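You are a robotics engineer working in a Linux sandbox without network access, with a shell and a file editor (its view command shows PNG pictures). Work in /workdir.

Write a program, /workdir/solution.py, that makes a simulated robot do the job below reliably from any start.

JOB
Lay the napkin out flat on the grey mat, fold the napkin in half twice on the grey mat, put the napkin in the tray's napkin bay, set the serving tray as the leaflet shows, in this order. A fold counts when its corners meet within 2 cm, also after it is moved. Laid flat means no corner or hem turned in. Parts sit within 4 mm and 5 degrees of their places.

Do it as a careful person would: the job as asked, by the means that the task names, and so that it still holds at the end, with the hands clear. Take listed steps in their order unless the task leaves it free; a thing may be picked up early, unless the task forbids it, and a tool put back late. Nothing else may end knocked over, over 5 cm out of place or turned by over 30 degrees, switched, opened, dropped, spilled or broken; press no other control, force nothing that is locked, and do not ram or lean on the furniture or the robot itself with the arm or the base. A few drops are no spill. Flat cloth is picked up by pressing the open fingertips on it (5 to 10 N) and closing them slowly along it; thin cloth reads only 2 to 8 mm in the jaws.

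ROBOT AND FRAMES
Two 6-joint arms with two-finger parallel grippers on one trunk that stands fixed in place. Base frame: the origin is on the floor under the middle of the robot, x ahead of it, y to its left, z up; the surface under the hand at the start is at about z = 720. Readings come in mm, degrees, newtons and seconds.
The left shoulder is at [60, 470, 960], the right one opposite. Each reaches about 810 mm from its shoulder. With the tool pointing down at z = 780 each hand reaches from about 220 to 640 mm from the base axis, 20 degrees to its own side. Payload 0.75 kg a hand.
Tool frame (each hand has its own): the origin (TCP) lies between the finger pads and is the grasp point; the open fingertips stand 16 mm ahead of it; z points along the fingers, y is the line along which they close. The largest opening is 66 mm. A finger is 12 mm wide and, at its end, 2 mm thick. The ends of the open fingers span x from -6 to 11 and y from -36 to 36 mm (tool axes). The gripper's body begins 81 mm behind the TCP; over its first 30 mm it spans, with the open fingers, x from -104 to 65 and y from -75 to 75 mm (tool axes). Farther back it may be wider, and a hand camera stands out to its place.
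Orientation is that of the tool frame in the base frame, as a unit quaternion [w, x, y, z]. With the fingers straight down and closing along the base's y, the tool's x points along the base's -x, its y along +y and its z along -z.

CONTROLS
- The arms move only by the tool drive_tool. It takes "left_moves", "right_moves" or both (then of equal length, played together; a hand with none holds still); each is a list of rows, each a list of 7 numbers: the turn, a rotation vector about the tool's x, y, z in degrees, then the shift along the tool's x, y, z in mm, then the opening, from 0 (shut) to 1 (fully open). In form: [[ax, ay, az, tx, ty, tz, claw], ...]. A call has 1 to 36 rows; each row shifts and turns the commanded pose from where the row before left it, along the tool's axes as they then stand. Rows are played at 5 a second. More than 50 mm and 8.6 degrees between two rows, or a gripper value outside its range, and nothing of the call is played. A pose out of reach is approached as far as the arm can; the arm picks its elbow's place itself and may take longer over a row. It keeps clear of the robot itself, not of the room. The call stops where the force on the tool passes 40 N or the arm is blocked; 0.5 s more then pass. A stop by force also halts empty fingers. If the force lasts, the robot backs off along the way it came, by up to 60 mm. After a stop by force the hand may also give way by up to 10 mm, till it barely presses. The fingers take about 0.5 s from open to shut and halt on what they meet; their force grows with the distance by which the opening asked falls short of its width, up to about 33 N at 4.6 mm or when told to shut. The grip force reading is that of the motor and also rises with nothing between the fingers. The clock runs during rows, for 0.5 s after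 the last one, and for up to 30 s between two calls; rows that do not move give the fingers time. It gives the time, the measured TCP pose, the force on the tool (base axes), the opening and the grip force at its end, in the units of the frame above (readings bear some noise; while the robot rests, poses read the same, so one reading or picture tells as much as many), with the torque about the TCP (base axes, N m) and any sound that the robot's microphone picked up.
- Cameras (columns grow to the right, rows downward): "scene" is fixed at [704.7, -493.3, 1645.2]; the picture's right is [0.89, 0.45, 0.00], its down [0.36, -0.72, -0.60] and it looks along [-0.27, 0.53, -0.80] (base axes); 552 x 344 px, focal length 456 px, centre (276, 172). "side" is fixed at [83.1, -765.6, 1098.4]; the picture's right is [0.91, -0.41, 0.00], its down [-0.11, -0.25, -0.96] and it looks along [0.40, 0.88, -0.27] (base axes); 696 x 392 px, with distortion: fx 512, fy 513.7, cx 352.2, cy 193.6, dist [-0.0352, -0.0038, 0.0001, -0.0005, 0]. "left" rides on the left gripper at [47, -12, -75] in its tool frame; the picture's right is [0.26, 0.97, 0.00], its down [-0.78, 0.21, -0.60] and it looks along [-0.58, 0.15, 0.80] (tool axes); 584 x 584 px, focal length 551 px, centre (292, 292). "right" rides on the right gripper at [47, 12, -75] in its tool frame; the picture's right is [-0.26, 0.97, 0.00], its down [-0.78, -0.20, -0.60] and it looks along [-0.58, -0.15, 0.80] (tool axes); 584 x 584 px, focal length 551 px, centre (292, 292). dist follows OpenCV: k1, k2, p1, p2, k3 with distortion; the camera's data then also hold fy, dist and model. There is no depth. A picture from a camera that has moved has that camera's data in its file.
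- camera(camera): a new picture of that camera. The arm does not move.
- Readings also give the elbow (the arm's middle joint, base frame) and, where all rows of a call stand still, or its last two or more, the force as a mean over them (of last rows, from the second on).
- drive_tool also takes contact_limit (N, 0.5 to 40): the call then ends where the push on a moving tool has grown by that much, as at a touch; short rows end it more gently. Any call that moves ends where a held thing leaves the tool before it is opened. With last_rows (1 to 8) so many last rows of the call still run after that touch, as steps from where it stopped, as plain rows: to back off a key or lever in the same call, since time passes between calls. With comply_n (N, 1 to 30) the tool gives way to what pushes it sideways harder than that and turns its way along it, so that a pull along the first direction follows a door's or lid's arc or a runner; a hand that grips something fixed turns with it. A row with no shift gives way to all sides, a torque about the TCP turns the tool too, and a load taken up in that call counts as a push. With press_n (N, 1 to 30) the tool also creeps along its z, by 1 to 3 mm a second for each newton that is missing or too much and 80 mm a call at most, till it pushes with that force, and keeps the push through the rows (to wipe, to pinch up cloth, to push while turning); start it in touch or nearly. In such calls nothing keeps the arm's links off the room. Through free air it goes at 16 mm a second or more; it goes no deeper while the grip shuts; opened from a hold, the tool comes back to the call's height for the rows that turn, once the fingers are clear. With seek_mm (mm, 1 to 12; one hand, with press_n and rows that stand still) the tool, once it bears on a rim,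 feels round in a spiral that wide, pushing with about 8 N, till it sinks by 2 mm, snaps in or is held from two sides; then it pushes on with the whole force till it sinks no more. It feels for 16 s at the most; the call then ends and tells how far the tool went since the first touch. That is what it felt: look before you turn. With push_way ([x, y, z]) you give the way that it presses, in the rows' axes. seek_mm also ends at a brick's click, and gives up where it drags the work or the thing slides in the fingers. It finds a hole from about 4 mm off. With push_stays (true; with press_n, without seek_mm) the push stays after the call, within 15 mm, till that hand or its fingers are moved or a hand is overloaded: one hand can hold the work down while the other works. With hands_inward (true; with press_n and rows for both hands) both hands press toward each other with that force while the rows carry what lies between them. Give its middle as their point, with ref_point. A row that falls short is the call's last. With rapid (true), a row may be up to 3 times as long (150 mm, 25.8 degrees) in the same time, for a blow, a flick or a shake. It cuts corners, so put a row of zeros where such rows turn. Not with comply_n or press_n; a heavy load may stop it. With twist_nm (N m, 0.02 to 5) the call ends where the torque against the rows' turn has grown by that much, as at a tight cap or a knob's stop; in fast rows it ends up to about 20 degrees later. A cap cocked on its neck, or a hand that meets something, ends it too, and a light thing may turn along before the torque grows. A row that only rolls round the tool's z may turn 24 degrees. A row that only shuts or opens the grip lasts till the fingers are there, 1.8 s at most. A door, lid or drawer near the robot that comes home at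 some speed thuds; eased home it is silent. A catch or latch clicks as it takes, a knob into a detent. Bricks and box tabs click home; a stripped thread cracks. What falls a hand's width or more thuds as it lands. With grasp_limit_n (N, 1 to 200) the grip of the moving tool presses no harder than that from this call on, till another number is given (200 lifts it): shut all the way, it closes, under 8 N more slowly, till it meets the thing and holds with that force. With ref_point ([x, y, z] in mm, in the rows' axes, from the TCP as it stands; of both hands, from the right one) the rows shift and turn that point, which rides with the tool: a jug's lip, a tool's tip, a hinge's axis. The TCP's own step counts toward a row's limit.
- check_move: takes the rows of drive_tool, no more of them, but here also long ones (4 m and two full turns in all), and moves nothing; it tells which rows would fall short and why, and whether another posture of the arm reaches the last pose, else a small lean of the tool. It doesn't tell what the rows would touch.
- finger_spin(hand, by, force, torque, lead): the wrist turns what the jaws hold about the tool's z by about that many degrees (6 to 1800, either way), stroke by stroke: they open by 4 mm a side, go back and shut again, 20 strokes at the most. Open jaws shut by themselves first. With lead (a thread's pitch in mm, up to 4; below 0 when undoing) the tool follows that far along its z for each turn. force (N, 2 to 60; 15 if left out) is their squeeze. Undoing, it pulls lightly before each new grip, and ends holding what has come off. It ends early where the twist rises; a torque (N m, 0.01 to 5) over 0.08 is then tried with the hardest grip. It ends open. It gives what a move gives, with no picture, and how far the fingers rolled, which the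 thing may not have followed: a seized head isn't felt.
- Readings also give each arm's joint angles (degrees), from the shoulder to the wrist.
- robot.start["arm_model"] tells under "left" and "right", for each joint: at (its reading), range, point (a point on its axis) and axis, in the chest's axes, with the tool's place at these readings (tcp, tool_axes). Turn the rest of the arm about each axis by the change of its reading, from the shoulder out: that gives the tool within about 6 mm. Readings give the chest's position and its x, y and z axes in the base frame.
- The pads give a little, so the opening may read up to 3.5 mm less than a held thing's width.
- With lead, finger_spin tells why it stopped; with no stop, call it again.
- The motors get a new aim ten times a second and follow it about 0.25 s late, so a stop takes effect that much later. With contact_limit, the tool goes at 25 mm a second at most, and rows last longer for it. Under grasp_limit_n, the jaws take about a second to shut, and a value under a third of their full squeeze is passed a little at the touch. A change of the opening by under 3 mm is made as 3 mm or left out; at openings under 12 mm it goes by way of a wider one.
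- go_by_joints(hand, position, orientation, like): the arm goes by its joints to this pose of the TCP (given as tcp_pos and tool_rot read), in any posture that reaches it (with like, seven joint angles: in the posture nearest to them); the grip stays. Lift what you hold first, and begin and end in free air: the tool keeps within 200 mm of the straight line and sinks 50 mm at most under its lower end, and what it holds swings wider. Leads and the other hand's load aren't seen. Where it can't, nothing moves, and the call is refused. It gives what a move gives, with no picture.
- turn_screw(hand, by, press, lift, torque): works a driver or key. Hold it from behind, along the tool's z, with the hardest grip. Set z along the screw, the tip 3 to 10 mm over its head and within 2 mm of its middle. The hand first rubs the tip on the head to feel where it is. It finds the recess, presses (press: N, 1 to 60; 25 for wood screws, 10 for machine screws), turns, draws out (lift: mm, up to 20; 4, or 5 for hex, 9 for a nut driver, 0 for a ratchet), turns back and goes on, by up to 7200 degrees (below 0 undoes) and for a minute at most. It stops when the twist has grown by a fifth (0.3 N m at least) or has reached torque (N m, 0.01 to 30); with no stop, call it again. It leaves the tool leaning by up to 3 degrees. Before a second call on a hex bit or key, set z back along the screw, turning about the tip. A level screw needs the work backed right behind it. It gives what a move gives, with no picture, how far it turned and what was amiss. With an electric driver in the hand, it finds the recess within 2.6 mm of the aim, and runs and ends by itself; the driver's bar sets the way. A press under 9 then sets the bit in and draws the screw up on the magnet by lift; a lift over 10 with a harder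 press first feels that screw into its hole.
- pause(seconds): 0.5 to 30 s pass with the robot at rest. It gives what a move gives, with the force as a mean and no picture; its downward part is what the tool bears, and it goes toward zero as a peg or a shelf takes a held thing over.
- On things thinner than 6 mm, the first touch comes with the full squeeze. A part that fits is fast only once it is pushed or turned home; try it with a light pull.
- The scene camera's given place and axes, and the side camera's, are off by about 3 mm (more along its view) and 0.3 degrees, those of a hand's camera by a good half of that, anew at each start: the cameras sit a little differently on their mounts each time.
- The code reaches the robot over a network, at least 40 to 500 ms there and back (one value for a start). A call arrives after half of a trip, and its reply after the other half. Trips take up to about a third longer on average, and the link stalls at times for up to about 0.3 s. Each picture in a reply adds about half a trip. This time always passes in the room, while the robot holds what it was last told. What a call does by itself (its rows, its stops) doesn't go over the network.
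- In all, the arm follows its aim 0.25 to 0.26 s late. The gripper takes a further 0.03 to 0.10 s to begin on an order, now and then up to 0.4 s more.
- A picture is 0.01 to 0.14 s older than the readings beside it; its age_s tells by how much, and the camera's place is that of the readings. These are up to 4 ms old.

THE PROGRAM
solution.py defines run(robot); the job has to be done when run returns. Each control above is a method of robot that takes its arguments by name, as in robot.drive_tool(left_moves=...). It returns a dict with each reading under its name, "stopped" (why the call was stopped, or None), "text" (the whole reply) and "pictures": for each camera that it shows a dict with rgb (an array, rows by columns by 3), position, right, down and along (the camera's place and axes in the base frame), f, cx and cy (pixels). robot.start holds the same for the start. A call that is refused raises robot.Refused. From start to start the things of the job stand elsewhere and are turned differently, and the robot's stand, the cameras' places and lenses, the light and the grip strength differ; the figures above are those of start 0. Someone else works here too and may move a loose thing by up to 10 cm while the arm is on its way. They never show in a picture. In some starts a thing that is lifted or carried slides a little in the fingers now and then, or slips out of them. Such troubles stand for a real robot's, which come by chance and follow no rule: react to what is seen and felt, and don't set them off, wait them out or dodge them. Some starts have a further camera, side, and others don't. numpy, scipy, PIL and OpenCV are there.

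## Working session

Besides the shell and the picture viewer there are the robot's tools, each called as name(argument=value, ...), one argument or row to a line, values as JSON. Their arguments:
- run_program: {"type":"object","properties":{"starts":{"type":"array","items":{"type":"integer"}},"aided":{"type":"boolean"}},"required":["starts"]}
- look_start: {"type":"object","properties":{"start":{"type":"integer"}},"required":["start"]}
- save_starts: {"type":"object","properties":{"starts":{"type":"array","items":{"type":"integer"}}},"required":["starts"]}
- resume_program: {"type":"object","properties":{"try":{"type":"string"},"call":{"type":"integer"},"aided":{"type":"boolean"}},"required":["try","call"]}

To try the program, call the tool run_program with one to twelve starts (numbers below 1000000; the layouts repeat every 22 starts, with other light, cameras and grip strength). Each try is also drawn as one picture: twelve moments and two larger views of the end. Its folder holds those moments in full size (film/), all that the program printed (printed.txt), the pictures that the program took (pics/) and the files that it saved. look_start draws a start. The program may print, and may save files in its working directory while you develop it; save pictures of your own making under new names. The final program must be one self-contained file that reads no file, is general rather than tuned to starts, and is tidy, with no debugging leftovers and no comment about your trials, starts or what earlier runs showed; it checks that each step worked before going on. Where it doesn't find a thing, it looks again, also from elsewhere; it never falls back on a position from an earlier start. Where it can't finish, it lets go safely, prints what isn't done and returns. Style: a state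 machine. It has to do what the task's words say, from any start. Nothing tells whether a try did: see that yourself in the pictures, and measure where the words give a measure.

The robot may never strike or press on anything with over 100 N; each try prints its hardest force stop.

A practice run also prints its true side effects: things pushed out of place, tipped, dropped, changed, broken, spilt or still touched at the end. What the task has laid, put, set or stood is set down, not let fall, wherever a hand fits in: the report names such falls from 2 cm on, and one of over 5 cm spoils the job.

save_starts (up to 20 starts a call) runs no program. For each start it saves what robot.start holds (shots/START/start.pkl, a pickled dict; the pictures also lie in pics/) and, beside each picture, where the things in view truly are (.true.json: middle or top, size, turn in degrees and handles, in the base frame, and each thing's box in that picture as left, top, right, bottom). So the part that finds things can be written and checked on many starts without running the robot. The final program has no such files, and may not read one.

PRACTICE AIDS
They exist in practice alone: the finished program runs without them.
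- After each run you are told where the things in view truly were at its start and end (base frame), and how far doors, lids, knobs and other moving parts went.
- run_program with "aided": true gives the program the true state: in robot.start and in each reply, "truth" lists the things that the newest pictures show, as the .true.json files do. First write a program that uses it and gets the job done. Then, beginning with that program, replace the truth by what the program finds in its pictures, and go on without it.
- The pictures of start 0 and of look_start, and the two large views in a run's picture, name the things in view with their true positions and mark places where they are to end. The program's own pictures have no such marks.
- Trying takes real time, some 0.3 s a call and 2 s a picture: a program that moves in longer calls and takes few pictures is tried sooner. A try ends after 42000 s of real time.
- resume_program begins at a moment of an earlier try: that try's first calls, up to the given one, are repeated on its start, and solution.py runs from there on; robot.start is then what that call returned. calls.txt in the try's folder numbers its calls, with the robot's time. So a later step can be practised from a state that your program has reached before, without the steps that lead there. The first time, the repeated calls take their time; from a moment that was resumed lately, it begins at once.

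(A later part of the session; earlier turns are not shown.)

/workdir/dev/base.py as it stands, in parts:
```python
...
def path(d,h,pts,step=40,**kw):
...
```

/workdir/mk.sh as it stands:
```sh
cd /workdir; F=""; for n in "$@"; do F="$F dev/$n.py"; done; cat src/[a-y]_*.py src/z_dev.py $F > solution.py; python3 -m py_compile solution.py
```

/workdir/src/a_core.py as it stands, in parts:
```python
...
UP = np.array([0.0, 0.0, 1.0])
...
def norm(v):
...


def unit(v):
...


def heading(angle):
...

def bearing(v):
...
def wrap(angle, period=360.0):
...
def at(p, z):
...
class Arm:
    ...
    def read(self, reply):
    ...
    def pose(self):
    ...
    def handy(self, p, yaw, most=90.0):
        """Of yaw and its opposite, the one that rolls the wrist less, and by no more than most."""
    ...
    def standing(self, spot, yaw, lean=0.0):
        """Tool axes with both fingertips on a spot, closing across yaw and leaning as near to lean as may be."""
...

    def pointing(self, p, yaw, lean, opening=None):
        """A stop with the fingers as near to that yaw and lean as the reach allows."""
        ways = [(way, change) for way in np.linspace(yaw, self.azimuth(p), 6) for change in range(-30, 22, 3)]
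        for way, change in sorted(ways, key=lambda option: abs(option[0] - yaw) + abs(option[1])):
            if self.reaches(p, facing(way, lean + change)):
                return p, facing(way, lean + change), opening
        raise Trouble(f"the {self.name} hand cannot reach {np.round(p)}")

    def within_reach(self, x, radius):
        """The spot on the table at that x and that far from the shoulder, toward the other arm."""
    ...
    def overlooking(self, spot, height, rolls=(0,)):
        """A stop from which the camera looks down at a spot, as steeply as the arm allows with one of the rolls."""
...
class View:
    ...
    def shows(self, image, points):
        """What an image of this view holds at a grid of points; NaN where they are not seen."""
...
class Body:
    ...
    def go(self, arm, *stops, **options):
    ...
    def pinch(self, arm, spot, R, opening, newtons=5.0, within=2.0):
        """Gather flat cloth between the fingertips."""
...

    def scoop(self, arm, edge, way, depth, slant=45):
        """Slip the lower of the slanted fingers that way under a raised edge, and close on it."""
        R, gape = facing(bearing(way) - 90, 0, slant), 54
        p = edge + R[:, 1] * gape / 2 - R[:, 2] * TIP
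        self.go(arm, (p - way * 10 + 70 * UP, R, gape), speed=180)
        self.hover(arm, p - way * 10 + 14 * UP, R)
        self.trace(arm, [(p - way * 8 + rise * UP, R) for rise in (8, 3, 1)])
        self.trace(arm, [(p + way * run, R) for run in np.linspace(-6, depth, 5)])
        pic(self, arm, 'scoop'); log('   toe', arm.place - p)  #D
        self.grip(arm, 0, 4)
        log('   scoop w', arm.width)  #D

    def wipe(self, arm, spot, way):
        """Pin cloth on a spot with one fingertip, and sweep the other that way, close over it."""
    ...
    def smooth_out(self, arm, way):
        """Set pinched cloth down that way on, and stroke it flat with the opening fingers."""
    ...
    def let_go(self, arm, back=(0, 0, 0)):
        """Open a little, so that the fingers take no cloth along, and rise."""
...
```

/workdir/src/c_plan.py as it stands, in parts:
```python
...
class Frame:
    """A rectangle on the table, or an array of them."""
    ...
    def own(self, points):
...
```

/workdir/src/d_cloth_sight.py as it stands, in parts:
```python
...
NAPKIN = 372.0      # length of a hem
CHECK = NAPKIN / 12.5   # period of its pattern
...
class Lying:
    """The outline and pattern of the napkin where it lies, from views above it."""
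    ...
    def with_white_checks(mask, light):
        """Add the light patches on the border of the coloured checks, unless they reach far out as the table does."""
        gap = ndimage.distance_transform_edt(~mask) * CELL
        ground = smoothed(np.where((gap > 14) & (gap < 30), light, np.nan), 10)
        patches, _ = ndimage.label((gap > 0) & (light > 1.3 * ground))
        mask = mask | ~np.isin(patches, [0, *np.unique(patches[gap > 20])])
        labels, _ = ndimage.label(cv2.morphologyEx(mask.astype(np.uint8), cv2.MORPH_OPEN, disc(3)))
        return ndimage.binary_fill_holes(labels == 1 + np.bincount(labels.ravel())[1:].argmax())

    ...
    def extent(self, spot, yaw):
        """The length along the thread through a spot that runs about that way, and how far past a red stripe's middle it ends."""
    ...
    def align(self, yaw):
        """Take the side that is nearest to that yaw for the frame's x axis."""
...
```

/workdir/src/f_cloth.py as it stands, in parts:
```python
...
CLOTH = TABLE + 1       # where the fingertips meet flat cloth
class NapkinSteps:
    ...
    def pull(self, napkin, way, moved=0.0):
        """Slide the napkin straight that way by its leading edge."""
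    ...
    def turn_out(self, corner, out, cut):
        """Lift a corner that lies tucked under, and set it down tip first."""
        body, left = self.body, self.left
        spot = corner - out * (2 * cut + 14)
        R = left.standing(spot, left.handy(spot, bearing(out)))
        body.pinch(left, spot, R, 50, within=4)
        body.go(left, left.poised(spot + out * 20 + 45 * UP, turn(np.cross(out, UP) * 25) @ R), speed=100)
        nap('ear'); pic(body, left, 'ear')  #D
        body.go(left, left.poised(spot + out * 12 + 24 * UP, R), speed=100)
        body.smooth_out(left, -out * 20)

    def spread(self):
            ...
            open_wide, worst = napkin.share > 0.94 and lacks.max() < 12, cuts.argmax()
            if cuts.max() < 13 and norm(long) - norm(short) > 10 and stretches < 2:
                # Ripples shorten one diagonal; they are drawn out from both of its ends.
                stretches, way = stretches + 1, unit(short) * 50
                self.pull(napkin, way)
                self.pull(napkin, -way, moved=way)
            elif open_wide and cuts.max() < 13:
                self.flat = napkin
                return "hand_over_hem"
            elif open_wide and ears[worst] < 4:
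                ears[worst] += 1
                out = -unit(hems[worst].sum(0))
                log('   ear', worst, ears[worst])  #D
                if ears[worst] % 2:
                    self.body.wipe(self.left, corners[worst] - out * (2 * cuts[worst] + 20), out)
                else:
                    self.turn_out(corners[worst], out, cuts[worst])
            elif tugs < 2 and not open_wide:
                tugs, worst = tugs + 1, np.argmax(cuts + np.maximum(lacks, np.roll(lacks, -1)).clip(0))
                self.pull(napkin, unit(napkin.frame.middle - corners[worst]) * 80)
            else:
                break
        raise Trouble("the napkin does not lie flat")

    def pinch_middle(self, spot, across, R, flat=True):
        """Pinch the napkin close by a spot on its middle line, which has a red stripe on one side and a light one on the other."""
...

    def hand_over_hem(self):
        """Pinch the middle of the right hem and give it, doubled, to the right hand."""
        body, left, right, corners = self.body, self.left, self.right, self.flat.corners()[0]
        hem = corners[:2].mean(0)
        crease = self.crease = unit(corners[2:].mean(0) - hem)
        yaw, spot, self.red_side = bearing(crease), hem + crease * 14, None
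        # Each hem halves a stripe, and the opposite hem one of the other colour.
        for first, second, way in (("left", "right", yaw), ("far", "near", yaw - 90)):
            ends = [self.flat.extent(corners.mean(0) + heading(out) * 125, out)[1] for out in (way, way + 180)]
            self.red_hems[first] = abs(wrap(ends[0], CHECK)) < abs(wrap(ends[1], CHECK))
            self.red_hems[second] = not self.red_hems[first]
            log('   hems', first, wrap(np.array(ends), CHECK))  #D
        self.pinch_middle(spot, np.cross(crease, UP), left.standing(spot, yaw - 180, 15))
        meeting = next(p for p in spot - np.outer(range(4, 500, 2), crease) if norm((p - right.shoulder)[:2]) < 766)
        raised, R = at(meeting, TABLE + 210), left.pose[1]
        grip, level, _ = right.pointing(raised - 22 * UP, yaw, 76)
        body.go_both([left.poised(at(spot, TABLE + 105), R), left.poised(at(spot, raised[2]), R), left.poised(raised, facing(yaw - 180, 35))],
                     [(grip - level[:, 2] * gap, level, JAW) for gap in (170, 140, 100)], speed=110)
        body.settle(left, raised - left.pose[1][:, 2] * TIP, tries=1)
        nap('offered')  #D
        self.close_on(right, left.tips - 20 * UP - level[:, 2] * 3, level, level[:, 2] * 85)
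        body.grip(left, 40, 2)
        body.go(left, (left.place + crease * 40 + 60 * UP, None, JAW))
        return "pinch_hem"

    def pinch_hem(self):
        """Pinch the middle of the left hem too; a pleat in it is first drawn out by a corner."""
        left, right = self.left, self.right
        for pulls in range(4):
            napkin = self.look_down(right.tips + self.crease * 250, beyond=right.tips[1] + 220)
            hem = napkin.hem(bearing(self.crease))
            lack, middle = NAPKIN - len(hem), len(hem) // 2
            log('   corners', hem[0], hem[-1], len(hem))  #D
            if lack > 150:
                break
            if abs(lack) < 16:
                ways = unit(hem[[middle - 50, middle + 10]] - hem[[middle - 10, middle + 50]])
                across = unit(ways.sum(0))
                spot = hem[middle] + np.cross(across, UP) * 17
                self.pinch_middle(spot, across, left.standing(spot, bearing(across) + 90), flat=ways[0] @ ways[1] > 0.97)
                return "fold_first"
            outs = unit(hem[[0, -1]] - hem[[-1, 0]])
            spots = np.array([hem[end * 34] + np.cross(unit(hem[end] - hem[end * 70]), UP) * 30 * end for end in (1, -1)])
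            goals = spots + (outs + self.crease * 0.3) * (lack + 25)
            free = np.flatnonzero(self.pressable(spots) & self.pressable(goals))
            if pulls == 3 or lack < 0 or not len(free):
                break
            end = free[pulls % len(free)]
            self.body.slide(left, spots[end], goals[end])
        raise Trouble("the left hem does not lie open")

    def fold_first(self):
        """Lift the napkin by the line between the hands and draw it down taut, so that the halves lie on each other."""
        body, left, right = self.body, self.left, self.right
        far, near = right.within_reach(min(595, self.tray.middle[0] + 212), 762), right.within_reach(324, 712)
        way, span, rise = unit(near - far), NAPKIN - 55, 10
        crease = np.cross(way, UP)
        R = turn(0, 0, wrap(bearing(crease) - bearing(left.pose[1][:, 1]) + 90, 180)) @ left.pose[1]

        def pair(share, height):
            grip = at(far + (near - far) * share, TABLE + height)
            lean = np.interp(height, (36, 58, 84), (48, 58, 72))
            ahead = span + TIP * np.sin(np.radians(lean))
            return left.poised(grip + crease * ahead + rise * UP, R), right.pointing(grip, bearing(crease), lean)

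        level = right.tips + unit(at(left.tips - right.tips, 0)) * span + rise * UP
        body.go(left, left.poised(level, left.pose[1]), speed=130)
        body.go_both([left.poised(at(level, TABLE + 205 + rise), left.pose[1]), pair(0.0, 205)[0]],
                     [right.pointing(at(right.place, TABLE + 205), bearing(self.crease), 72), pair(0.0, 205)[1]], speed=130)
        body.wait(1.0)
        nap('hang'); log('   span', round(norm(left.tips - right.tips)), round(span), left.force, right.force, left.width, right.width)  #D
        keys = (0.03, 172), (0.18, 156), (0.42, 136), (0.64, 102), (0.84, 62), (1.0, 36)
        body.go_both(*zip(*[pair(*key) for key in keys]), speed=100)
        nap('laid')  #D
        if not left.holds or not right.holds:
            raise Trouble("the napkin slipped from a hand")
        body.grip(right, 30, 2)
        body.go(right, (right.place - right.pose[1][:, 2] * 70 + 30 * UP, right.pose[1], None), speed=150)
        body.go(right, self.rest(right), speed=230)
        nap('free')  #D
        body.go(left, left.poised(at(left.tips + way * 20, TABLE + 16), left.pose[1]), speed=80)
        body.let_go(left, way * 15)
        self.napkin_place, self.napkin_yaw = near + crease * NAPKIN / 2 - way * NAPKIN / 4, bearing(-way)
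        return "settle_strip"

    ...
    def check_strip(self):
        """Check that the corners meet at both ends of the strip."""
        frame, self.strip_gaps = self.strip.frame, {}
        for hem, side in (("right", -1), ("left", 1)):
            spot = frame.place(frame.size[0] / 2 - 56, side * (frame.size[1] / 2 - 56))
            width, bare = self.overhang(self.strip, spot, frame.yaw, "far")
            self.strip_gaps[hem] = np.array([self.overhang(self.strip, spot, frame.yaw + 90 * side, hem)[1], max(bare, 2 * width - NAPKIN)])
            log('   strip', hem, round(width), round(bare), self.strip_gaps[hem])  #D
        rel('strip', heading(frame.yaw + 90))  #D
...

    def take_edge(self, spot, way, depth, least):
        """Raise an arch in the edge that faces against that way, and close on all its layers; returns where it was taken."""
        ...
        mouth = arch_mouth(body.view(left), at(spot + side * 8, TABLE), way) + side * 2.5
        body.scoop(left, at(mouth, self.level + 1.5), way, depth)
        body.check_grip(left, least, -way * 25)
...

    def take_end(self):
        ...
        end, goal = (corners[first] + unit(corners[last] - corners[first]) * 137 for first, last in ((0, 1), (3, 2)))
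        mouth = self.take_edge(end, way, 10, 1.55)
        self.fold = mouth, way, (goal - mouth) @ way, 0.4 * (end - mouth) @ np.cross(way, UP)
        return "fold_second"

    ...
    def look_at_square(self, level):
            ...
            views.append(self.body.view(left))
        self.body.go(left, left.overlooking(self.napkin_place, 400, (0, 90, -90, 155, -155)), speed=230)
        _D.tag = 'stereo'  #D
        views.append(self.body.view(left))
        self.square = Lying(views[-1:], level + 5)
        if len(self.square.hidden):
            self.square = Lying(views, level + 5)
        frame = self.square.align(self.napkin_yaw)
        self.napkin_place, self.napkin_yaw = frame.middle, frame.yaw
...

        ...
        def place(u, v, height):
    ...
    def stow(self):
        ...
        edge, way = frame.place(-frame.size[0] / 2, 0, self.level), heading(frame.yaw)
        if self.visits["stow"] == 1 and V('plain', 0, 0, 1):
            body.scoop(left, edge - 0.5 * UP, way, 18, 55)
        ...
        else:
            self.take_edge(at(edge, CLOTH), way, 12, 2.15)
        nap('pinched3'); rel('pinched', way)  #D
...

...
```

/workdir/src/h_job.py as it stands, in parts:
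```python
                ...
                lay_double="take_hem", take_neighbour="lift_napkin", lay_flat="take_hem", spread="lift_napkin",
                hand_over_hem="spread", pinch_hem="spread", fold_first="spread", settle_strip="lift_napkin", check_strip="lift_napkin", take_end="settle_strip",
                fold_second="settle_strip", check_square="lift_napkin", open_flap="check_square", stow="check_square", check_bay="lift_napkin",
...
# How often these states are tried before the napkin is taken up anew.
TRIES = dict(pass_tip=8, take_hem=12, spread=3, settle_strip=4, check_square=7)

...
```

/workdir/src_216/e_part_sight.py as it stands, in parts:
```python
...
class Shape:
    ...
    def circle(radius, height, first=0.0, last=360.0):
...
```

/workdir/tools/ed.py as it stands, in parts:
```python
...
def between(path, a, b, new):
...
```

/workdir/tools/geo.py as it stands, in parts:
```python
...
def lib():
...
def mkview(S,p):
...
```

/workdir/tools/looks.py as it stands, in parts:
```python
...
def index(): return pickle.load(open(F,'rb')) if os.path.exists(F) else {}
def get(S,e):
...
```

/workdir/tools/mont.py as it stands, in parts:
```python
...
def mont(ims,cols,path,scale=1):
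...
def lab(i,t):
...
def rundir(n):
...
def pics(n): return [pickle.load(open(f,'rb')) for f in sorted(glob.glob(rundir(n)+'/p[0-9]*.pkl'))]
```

View /workdir/view/m.png

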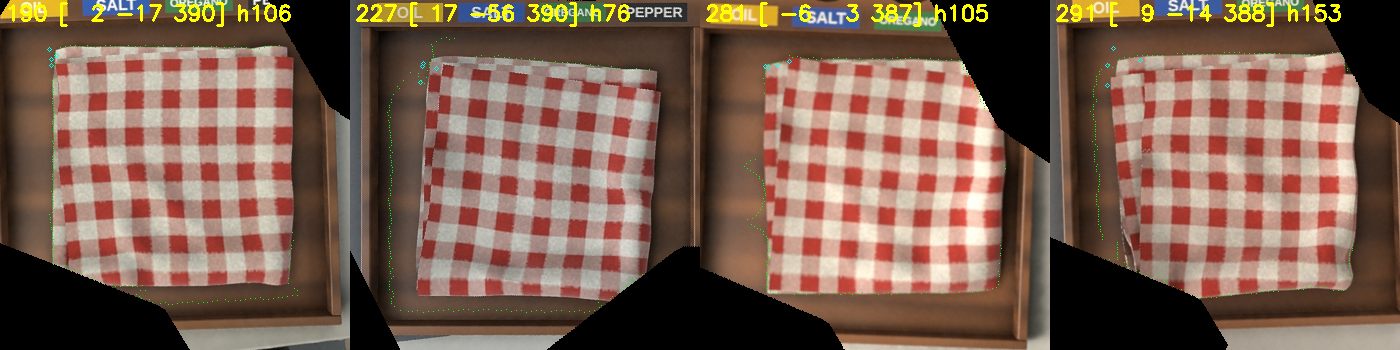

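```bash
cd /workdir && sed -i "s/if 'NAP' in l: last/if ' NAP ' in l: last/" tools/hl.py; python3 tools/hl.py 218 | sed 's/free[^;]*;//; s/seen.*seen/seen/' | cut -c1-210; python3 tools/stw.py 218;  python3 tools/f2.py 218 | grep -v :201 | cut -c1-230
```

```text
218:176 flat 369/376 shear 7 near[2 1] z[1 1 7 2]; hang 354/374 (19,-5,-1) (6,13,-24); laid 360/367 (5,-11,3) (39,-6,0);  seen 373/374 (7,-4,4) (36,-4,0);
218:176 flat 351/372 shear 9 near[1 2] z[1 2 1 1]; hang 367/371 (18,1,2) (1,4,-6); laid 368/369 (-0,-2,2) (12,-1,-1);  seen 371/370 (-4,-1,2) (8,-2,0);
218:190 flat 374/375 shear 5 near[2 1] z[1 2 3 1]; hang 373/373 (35,14,-7) (39,13,8); laid 367/366 (3,10,4) (6,8,0);  seen 378/374 (4,11,3) (3,8,0);
218:201 flat 368/372 shear 5 near[2 3] z[1 1 1 1]; hang 372/372 (-0,3,3) (3,2,-12); laid 375/372 (5,-1,0) (26,-4,0);  seen 375/373 (5,0,0) (26,-2,0);
218:217 flat 366/370 shear 3 near[1 2] z[1 1 1 8]; hang 377/366 (2,-6,4) (15,-16,5); laid 352/362 (14,-26,0) (3,-17,8);  seen 377/370 (-11,-10,1) (-0,-18,9);
218:217 flat 372/363 shear 5 near[2 3] z[ 1 11  1  1];
218:227 flat 371/369 shear 3 near[2 1] z[1 1 7 1]; hang 372/371 (20,7,1) (6,6,4); laid 355/351 (5,2,5) (16,-3,0);  seen 375/372 (9,2,1) (12,-1,0);
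218:251 flat 370/372 shear 3 near[0 3] z[1 1 1 2]; hang 362/365 (-1,11,-1) (5,14,6); laid 344/361 (5,4,0) (18,21,4);  seen 360/375 (6,6,0) (18,21,4);
218:260 flat 368/374 shear 2 near[2 1] z[1 1 1 5]; hang 368/368 (29,-1,-2) (47,-2,-23); laid 368/370 (4,-8,5) (38,-7,0);  seen 371/375 (3,-9,6) (34,-6,0);
218:281 flat 368/375 shear 5 near[2 1] z[1 1 7 1]; hang 370/373 (33,7,-4) (11,10,6); laid 348/355 (4,1,1) (0,8,0);  seen 369/373 (5,5,2) (-1,8,0);
218:291 flat 363/372 shear 3 near[2 1] z[1 1 5 3]; hang 367/371 (15,3,0) (1,7,2); laid 366/366 (3,-3,4) (22,-4,0);  seen 374/373 (3,-2,4) (24,-4,0);
218:291 flat 366/375 shear -8 near[1 2] z[ 1  1  1 11]; hang 366/370 (11,-7,1) (91,-12,-1); laid 344/368 (34,-33,0) (5,-10,10);  seen 342/366 (32,-32,0) (5,-9,9); (NAPKIN 342/366 (32,-32,0) (5,-9,9);
218:306 flat 368/374 shear 3 near[1 0] z[1 1 4 9]; hang 374/363 (16,11,0) (25,-0,33); laid 350/346 (4,9,-1) (-29,4,4);  seen 376/374 (4,11,5) (-24,7,3);
218_start190 | end u[3 -5 2 1] v[6 4 -8 -2] | scoop w 2.6 | pinched u[3 -6 1 1] v[6 4 -8 -2] | in y[ 2 -4 2 0] | end u[2 -3 1 0] v[6 3 -7 -2]
218_start227 | end u[1 -1 -1 2] v[6 -7 -2 3] | scoop w 1.8 | !! stow the fingers did not ge
218_start227 | end u[2 2 -7 2] v[6 -9 1 2] | scoop w 2.4 | pinched u[2 3 -7 2] v[5 -9 2 2] | in y[ 2 6 -9 2] | end u[2 4 -9 3] v[5 -10  1  3]
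218_start251 | end u[0  9  6 -15] v[-4 -5 13 -4] | scoop w 1.6 | !! stow the fingers did not ge
218_start281 | end u[0 -8 4 5] v[1 2 -3 0] | scoop w 2.4 | pinched u[3 -7 -2 6] v[-1 1 1 0] | in y[ 6 -2 -13  8] | end u[6 -2 -12  8] v[-2 0 3 -1]
218_start291 | end u[-1  4 -10  8] v[14 -11 -1 -2] | scoop w 2.2 | pinched u[-1  5 -11  8] v[14 -13  1 -2] | in y[ 4  8 -20  8] | end u[2  8 -19  8] v[13 -16  3  0]Traceback (most recent call last):
  File "/workdir/tools/f2.py", line 13, in <module>
    if ' mouth ' in l: out.append('m'+f(np.array(l.split('[')[2].split(']')[0].split(),float)[:2]))
                                                 ~~~~~~~~~~~~^^^
IndexError: list index out of range
```

```bash
cd /workdir && cat > tools/vs.py <<'E'
"""vs.py "RUNS" [starts]: the first checked look at each strip"""
import sys;sys.path.insert(0,'/workdir/tools')
from looks import *
import warnings;warnings.simplefilter('ignore')
S=lib();I=index();ims=[]
for k in sorted(I):
    e=I[k]
    if e['state']!='settle_strip' or e['c'] is None or str(k[0]) not in sys.argv[1] or len(sys.argv)>2 and str(k[1]) not in sys.argv[2].split(): continue
    log=open(rundir(f'{k[0]}:{k[1]}')+'/log.txt').read();key=f"[{e['end']}] == check_strip"
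    if key not in log or 'check_strip' in log.split(key)[0].split('== fold_first')[-1]: continue
    V=get(S,e);n=S.Lying(V);f=n.align(0);r=1.2
    X=f.place(np.arange(120,-120,-r)[:,None],np.arange(210,-210,-r),722);im=np.full(X.shape,np.nan)
    for v in V[::-1]: a=v.shows(v.rgb,X);im=np.where(np.isfinite(a),a,im)
    im=np.nan_to_num(im).astype(np.uint8)
    for q in (([120,210]-f.own(e['c']))/r).astype(int): cv2.circle(im,tuple(q[::-1].tolist()),2,(0,255,255),1)
    ims.append(lab(im,f"{k[1]} {k[2]}"))
mont(ims,4,'/workdir/view/m.png')
E
python3 tools/vs.py 218 "176 201 227 251 260 291 306"; for s in 176 201 260 306 291 227 251; do echo -n "$s: "; sed -n '/== hand_over_hem/,/== fold_first/p' runs/218_start$s/log.txt | grep -E "line off|corners|pinch \[|== pinch" | sed 's/.*line off/off/; s/.*corners.*\] /len /; s/.*tips/tips/; s/ F .*//; s/.*== pinch.*/||/; s/  */ /g' | tr '\n' ' ' | cut -c1-250; echo; done
```

```text
176: off -1.9 tips [-0.7 -0.3 0.1] w 2.5 || len 371 tips [ 0.1 -0.1 -0.2] w 3.2 off -0.8 tips [ 1.1 -1.2 0.1] w 2.0 || len 362 off -2.6 tips [ 0.6 0.3 -0. ] w 2.8 

201: off -1.4 tips [ 0.9 -2.2 0. ] w 1.9 || len 378 tips [-0.7 -0.2 -0. ] w 2.6 

260: off -2.1 tips [ 1.2 -2. 0.3] w 2.0 || len 367 tips [-0.1 0.5 -0.3] w 2.0 

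306: off -4.5 tips [-1.6 -1. -0.1] w 2.2 || len 384 tips [ 0.8 -0.1 0.3] w 1.8 

291: off -0.7 tips [-0.8 -1.5 -0.1] w 2.2 || len 371 tips [ 1.7 0.7 -0.2] w 2.2 off 1.1 tips [ 0.4 0.1 -0.1] w 2.2 || len 353 len 386 tips [-1.3 -1.6 0. ] w 1.8 

227: off -2.7 tips [ 0.7 -1.3 -0.3] w 1.9 || len 380 tips [ 1.6 -0.4 0.1] w 2.4 

251: off 0.4 tips [-1.7 1. -0.2] w 1.6 || len 375 tips [-1.1 0. -4.4] w 2.0 
```

View /workdir/view/m.png

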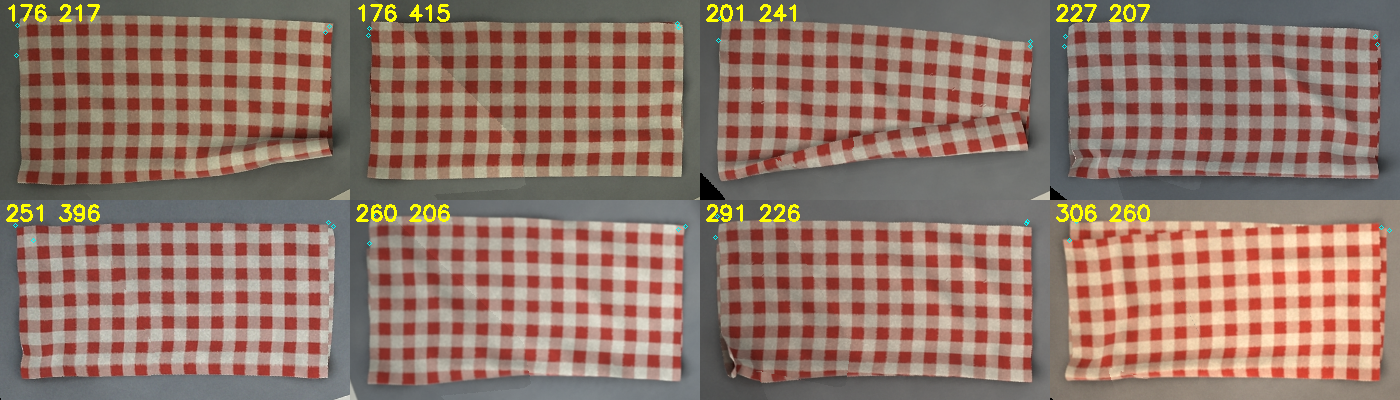

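```bash
cd /workdir && cat > tools/lh.py <<'E'
"""lh.py RUN "starts": the left hem as pinch_hem saw it, with the pinch spot"""
import sys,re;sys.path.insert(0,'/workdir/tools')
from geo import *
import warnings;warnings.simplefilter('ignore')
S=lib();ims=[]
for s in sys.argv[2].split():
    rid=f'{sys.argv[1]}:{s}';log=open(rundir(rid)+'/log.txt').read().split('== pinch_hem')[1]
    m=re.search(r'\[(\d+)\] +pinch \[([^]]*)\]',log);spot=np.array(m[2].split(),float)
    P=[p for p in pics(rid) if p['state']=='pinch_hem' and p['tag']=='down' and p['calls']<int(m[1])][-2:];r=1.25
    f=S.Frame(spot,-20,(1,1));X=f.place(np.arange(-215,215,r),np.arange(60,-290,-r)[:,None],721);im=np.full(X.shape,np.nan)
    for p in P[::-1]: v=mkview(S,p);a=v.shows(v.rgb,X);im=np.where(np.isfinite(a),a,im)
    im=np.nan_to_num(im).astype(np.uint8);cv2.circle(im,(int(215/r),int(60/r)),3,(0,255,0),-1);ims.append(lab(im,s))
mont(ims,4,'/workdir/view/m.png')
E
python3 tools/lh.py 218 "176 201 260 306 291 227 190 281"
```

```text
(no output)
```

View /workdir/view/m.png

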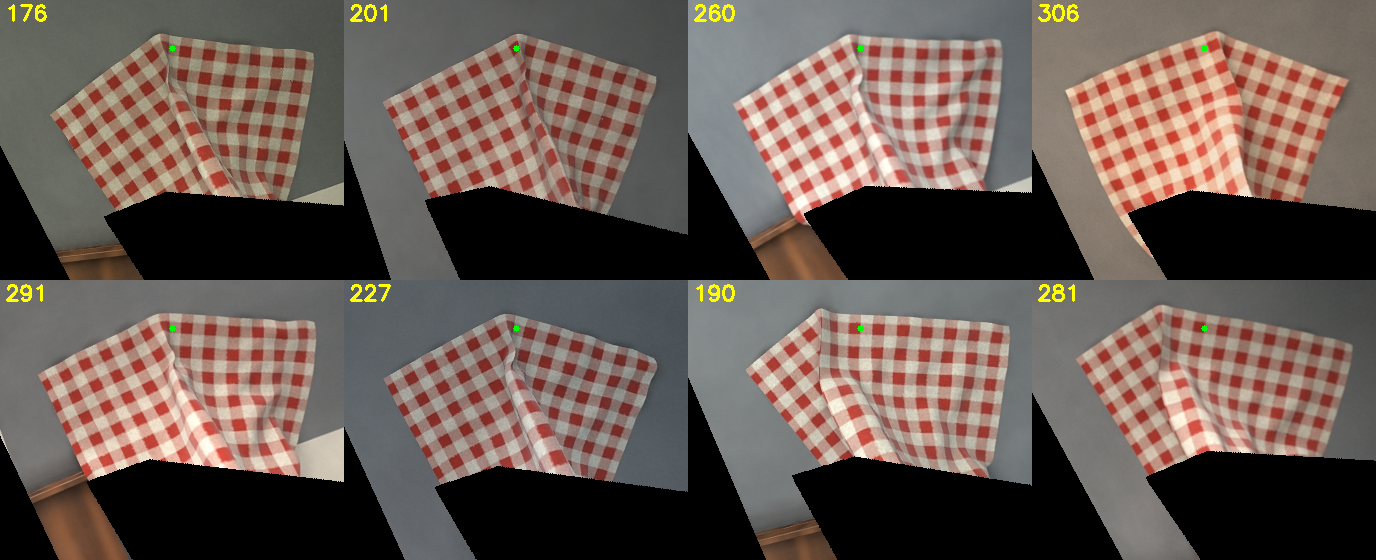

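```bash
cd /workdir && sed -i "s/if ' mouth ' in l:/if '   mouth \[' in l:/" tools/f2.py; python3 tools/f2.py 218 | grep -v :201 | cut -c1-175; for s in 176 190 201 217 227 260 281 291 306; do echo -n "$s "; awk '/!! check_|too often/{f=1} f&&/ pinch \[/&&!p{p=1;printf "%s ", $0} f&&/ closed/{printf "%s ",$0} f&&/ hang NAP/&&n<2{n++;printf "%s ",$0} f&&/== lay_double/{exit}' runs/218_start$s/log.txt | grep -oE "w [0-9.]+|gaps \[[^]]*\]" | tr '\n' ' '; echo; done; grep -h -A1 "== shake_out" runs/218_*/log.txt | wc -l; cat tools/ears.py | head -3
```

```text
218:176 R(-4,-1,2) L(8,-1,0) dv2
218:190 R(5,12,3) L(-3,-8,0) dv1 m-4,2 w1.7 laid(v,u)=-9,-7 g33 tips -17,-3,738,385 end(v,u)=-6,0 g15 flap86,116,3 w10.1 e0,-2,0 end(v,u)=-10,2 g16 STOW w2.6 end(v,u)=-9,1 g15
218:227 R(9,2,1) L(-13,0,0) dv1 m6,4 w1.9 laid(v,u)=0,-4 g35 tips -18,-6,736,377 end(v,u)=1,2 g11 flap60,124,3 w1.8 e-1,1,-1 end(v,u)=1,0 g13 STOW m-18,4 w1.8 !!stow the finge
218:251 R(-5,-6,0) L(17,21,4) dv9 m-2,-4 w1.8 laid(v,u)=0,0 g30 tips -18,-5,735,387 end(v,u)=4,9 g28 flap68,114,-2 w1.6 e0,-1,-1 end(v,u)=-9,9 g27 STOW w1.6 !!stow the fingers
218:281 R(5,5,2) L(1,-9,0) dv1 m3,1 w2.2 laid(v,u)=8,1 g31 tips -16,-4,736,381 end(v,u)=10,8 g17 flap78,136,4 w10.2 e0,0,1 end(v,u)=-3,8 g14 STOW m-11,8 w2.4 end(v,u)=2,-4 g21
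218:291 R(3,-2,4) L(24,-3,0) dv0 m0,4 w1.8 laid(v,u)=0,-7 g28 tips -18,-5,737,377 end(v,u)=0,0 g24 flap70,138,5 w1.8 e-1,0,1 end(v,u)=-3,-2 g25 STOW m-7,0 w2.2 end(v,u)=3,-10 
176 w 2.8 gaps [41, 365, 24, 319, 335, 351] gaps [41, 365, 24, 319, 334, 351] w 116.1 w 1.8 w 1.8 w 99.0 w 1.5 
190 w 3.2 gaps [13, 117, 25, 103, 110, 109] w 11.5 w 2.0 gaps [44, 259, 19, 272, 268, 263] w 8.1 w 48.8 w 1.7 
201 w 3.1 gaps [361, 13, 370, 65, 366, 364] gaps [364, 9, 370, 10, 366, 368] w 15.4 w 1.7 w 1.5 w 69.8 w 1.5 
217 w 2.2 gaps [337, 214, 194, 362, 522, 155] w 114.5 w 1.6 
227 w 2.5 gaps [28, 37, 18, 35, 32, 33] gaps [28, 39, 18, 35, 32, 34] w 65.0 w 2.9 
260 w 2.9 gaps [38, 363, 7, 338, 333, 368] gaps [42, 364, 6, 337, 334, 367] w 7.1 w 2.0 w 2.0 w 12.6 w 1.4 w 1.7 w 60.8 w 1.7 
281 w 2.6 gaps [5, 290, 29, 270, 292, 268] gaps [13, 283, 59, 252, 284, 250] w 116.8 w 1.8 w 2.0 
291 w 2.9 gaps [189, 185, 373, 344, 43, 522] w 113.5 w 1.8 
306 w 5.1 gaps [362, 15, 355, 68, 351, 367] gaps [363, 13, 355, 69, 353, 367] w 127.9 w 1.8 
38
"""ears.py "run:start:corner:from:to ..." cols: close-ups of a corner in the looks of spread"""
import sys;sys.path.insert(0,'/workdir/tools')
from geo import *
```

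```bash
cd /workdir && python3 - <<'E'
import sys;sys.path.insert(0,'/workdir/tools'); from ed import *
sub(D,"(gap > 0) & (light > 1.3 * ground))","(gap > 0) & (light > 1.3 * ground) & (light > 0.5 * np.nanpercentile(light[mask], 80)))")
sub(A,"def scoop(self, arm, edge, way, depth, slant=45):","def scoop(self, arm, edge, way, depth, slant):")
sub(A,'''    def pointing(self, p, yaw''','''    def can_stand(self, spot, yaw):
        try:
            return self.standing(spot, yaw) is not None
        except Trouble:
            return False

    def pointing(self, p, yaw''')
between(F,"        self.square = Lying(views[-1:], level + 5)","        frame = self.square.align","        self.square = Lying(views + views[-1:] * 3, level + 5)      # the view from straight above outvotes the others\n")
sub(F,"left.overlooking(self.napkin_place, 400, (0, 90, -90, 155, -155))","left.overlooking(self.napkin_place, 450, (0, 90, -90, 155, -155))")
sub(F,"0.4 * (end - mouth) @ np.cross(way, UP)","4 + 0.4 * (end - mouth) @ np.cross(way, UP)")
sub(F,"def take_edge(self, spot, way, depth, least):","def take_edge(self, spot, way, depth, slant, least):")
sub(F,"self.level + 1.5), way, depth)","self.level + 1.5), way, depth, slant)")
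sub(F,"self.take_edge(end, way, 10, 1.55)","self.take_edge(end, way, 10, 45, 1.55)")
sub(F,"self.take_edge(at(edge, CLOTH), way, 12, 2.15)","self.take_edge(at(edge, CLOTH), way, 18, 55, 2.15)")
sub(F,"V('plain', 0, 0, 1)","V('plain', 1, 0, 1)")
# ears
sub(F,'''        R = left.standing(spot, left.handy(spot, bearing(out)))
        body.pinch(left, spot, R, 50, within=4)''','''        yaws = [left.handy(spot, bearing(out), most) for most in (90, 60, 45, 30, 15, 0)]
        R = left.standing(spot, next((yaw for yaw in yaws if left.can_stand(spot, yaw)), yaws[-1]))
        body.pinch(left, spot, R, 50, within=4)''')
sub(F,'''                if ears[worst] % 2:
                    self.body.wipe(self.left, corners[worst] - out * (2 * cuts[worst] + 20), out)
''','''                spot = corners[worst] - out * (2 * cuts[worst] + 20)
                if norm((spot - self.left.shoulder)[:2]) > 665:
                    self.pull(napkin, unit(at(self.left.shoulder - spot, 0)) * 70)
                elif ears[worst] % 2 and self.left.can_stand(spot + out * 35, self.left.handy(spot, bearing(out) + 90)):
                    self.body.wipe(self.left, spot, out)
''')
# the mark
sub(F,'''                return "hand_over_hem"''','''                return "mark_hem"''')
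between(F,"    def hand_over_hem(self):","        self.pinch_middle(spot, np.cross(crease, UP), left.standing(spot, yaw - 180, 15))",'''    def mark_hem(self):
        """Pinch a crease into the middle of the left hem, so that it bends just there when the right one is raised."""
        body, left, corners = self.body, self.left, self.flat.corners()[0]
        self.crease, self.red_side = unit(corners[2:].mean(0) - corners[:2].mean(0)), None
        yaw, spot = bearing(self.crease), corners[2:].mean(0) - self.crease * 18
        # Each hem halves a stripe, and the opposite hem one of the other colour.
        for first, second, way in (("left", "right", yaw), ("far", "near", yaw - 90)):
            ends = [self.flat.extent(corners.mean(0) + heading(out) * 125, out)[1] for out in (way, way + 180)]
            self.red_hems[first] = abs(wrap(ends[0], CHECK)) < abs(wrap(ends[1], CHECK))
            self.red_hems[second] = not self.red_hems[first]
            log('   hems', first, wrap(np.array(ends), CHECK))  #D
        if left.can_stand(spot, yaw):
            self.pinch_middle(spot, np.cross(self.crease, UP), left.standing(spot, yaw))
            if V('stand', 1, 1, 0, 0):
                body.let_go(left)
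            else:
                body.smooth_out(left, np.zeros(3))
        return "hand_over_hem"

    def hand_over_hem(self):
        """Pinch the middle of the right hem and give it, doubled, to the right hand."""
        body, left, right, crease = self.body, self.left, self.right, self.crease
        yaw, spot = bearing(crease), self.flat.corners()[0][:2].mean(0) + crease * 14
''')
sub(F,"            if abs(lack) < 16:","            if -16 < lack < (32 if V('stand', 1, 1, 0, 0) else 16):")
sub(F,"flat=ways[0] @ ways[1] > 0.97)","flat=ways[0] @ ways[1] > 0.97 and not V('stand', 1, 1, 0, 0))")
sub(F,"right.within_reach(324, 712)","right.within_reach(336, 712)")
sub(F,"(0.64, 102), (0.84, 62), (1.0, 36)","(0.62, 102), (0.8, 62), (0.93, 40), (1.0, 36)")
sub(F,"        body.go(right, (right.place - right.pose[1][:, 2] * 70 + 30 * UP, right.pose[1], None), speed=150)",
"        body.go(right, *[(right.place - crease * back + up * UP, right.pose[1], None) for back, up in ((34, 4), (48, 75))], speed=130)")
sub(F,'''            self.strip_gaps[hem] = np.array(''','''            if width + 0.5 * bare < 174 and self.visits["check_strip"] < 4:
                # The crease has flopped back onto the strip.
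                log('   flopped', hem, round(width))  #D
                self.body.wipe(self.left, frame.place(frame.size[0] / 2 + 205 - 2 * width, side * 160, CLOTH), -heading(frame.yaw))
                return "settle_strip"
            self.strip_gaps[hem] = np.array(''')
sub(F,"max(bare, 2 * width - NAPKIN)])","max(bare, 2 * width - NAPKIN, 2 * (178 - width))])")
sub(H,'hand_over_hem="spread",','mark_hem="spread", hand_over_hem="spread",')
sub(H,"settle_strip=4","settle_strip=6")
E
sh mk.sh main; cat > tools/tm.py <<'E'
import re,glob,sys,collections
T=collections.defaultdict(lambda:[0,0,0,0])
for f in glob.glob(f'/workdir/runs/{sys.argv[1]}_*/log.txt'):
    M=re.findall(r'\[(\d+)\] == (\w+) t=([\d.]+) real=(\d+)',open(f).read())
    for a,b in zip(M,M[1:]): t=T[a[1]];t[0]+=1;t[1]+=float(b[2])-float(a[2]);t[2]+=int(b[3])-int(a[3]);t[3]+=int(b[0])-int(a[0])
print('; '.join(f"{k} n{t[0]} {t[1]/t[0]:.0f}/{t[2]/t[0]:.0f}s c{t[3]/t[0]:.0f}" for k,t in T.items()))
E
python3 tools/tm.py 218; python3 tools/first.py 218 take_neighbour 175 300 10
```

```text
survey n12 56/82s c29; lift_napkin n30 30/81s c13; take_hem n65 13/48s c8; lay_double n27 21/83s c7; take_neighbour n26 16/59s c8; lay_flat n21 25/90s c12; spread n20 81/124s c52; hand_over_hem n13 38/91s c23; pinch_hem n13 27/93s c16; fold_first n12 27/112s c13; settle_strip n16 22/38s c14; check_strip n14 0/0s c0; recover n24 8/11s c4; shake_out n13 9/38s c3; pass_tip n25 39/143s c21; take_end n10 23/42s c14; fold_second n5 13/43s c9; check_square n12 11/11s c8; open_flap n5 24/60s c13; stow n7 36/108s c19; check_bay n7 16/21s c10
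```

View /workdir/view/m.png

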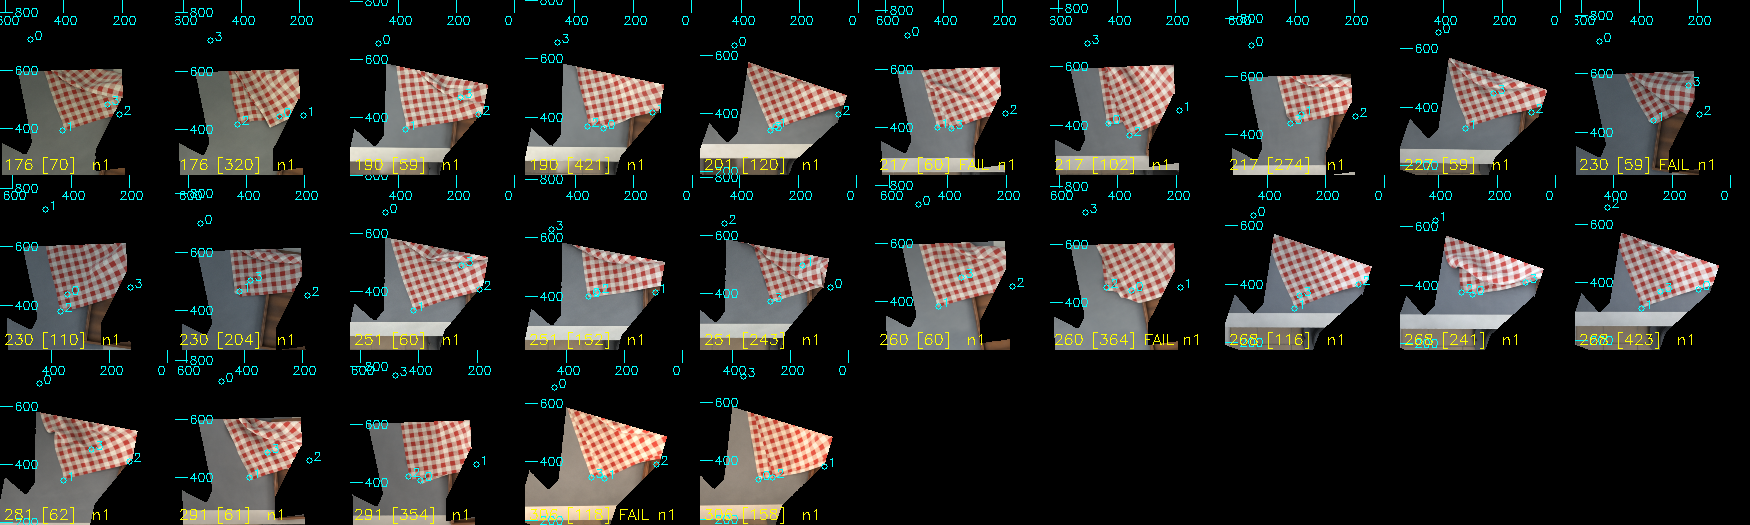

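```bash
cd /workdir; sh mk.sh main; cd tools; timeout 560 python3 dry.py "[3,10,0]" '{"until":"find_parts","strip":99,"square":99,"bay":99}' 2>&1 | tail -40
```

```text
start 3
    shake_out jump left [ 40.9 -15.9  89.1  13.8  32.7 -13.6] [ 63.6 -14.6  87.9 -25.9  35.   25.7]
    take_end body low left 740 [457.8 176.3 735.2]
    stow body low left 741 [478.6 357.6 754.7]
    time 526
start 10
    stow body low left 739 [442.1 605.9 752.8]
    time 335
start 0
    lift_napkin body low left 742 [271.8  74.1 729.8]
    fold_first body low right 742 [359.  177.1 764.3]
    stow body low left 737 [414.2 517.3 751.5]
    time 337
```

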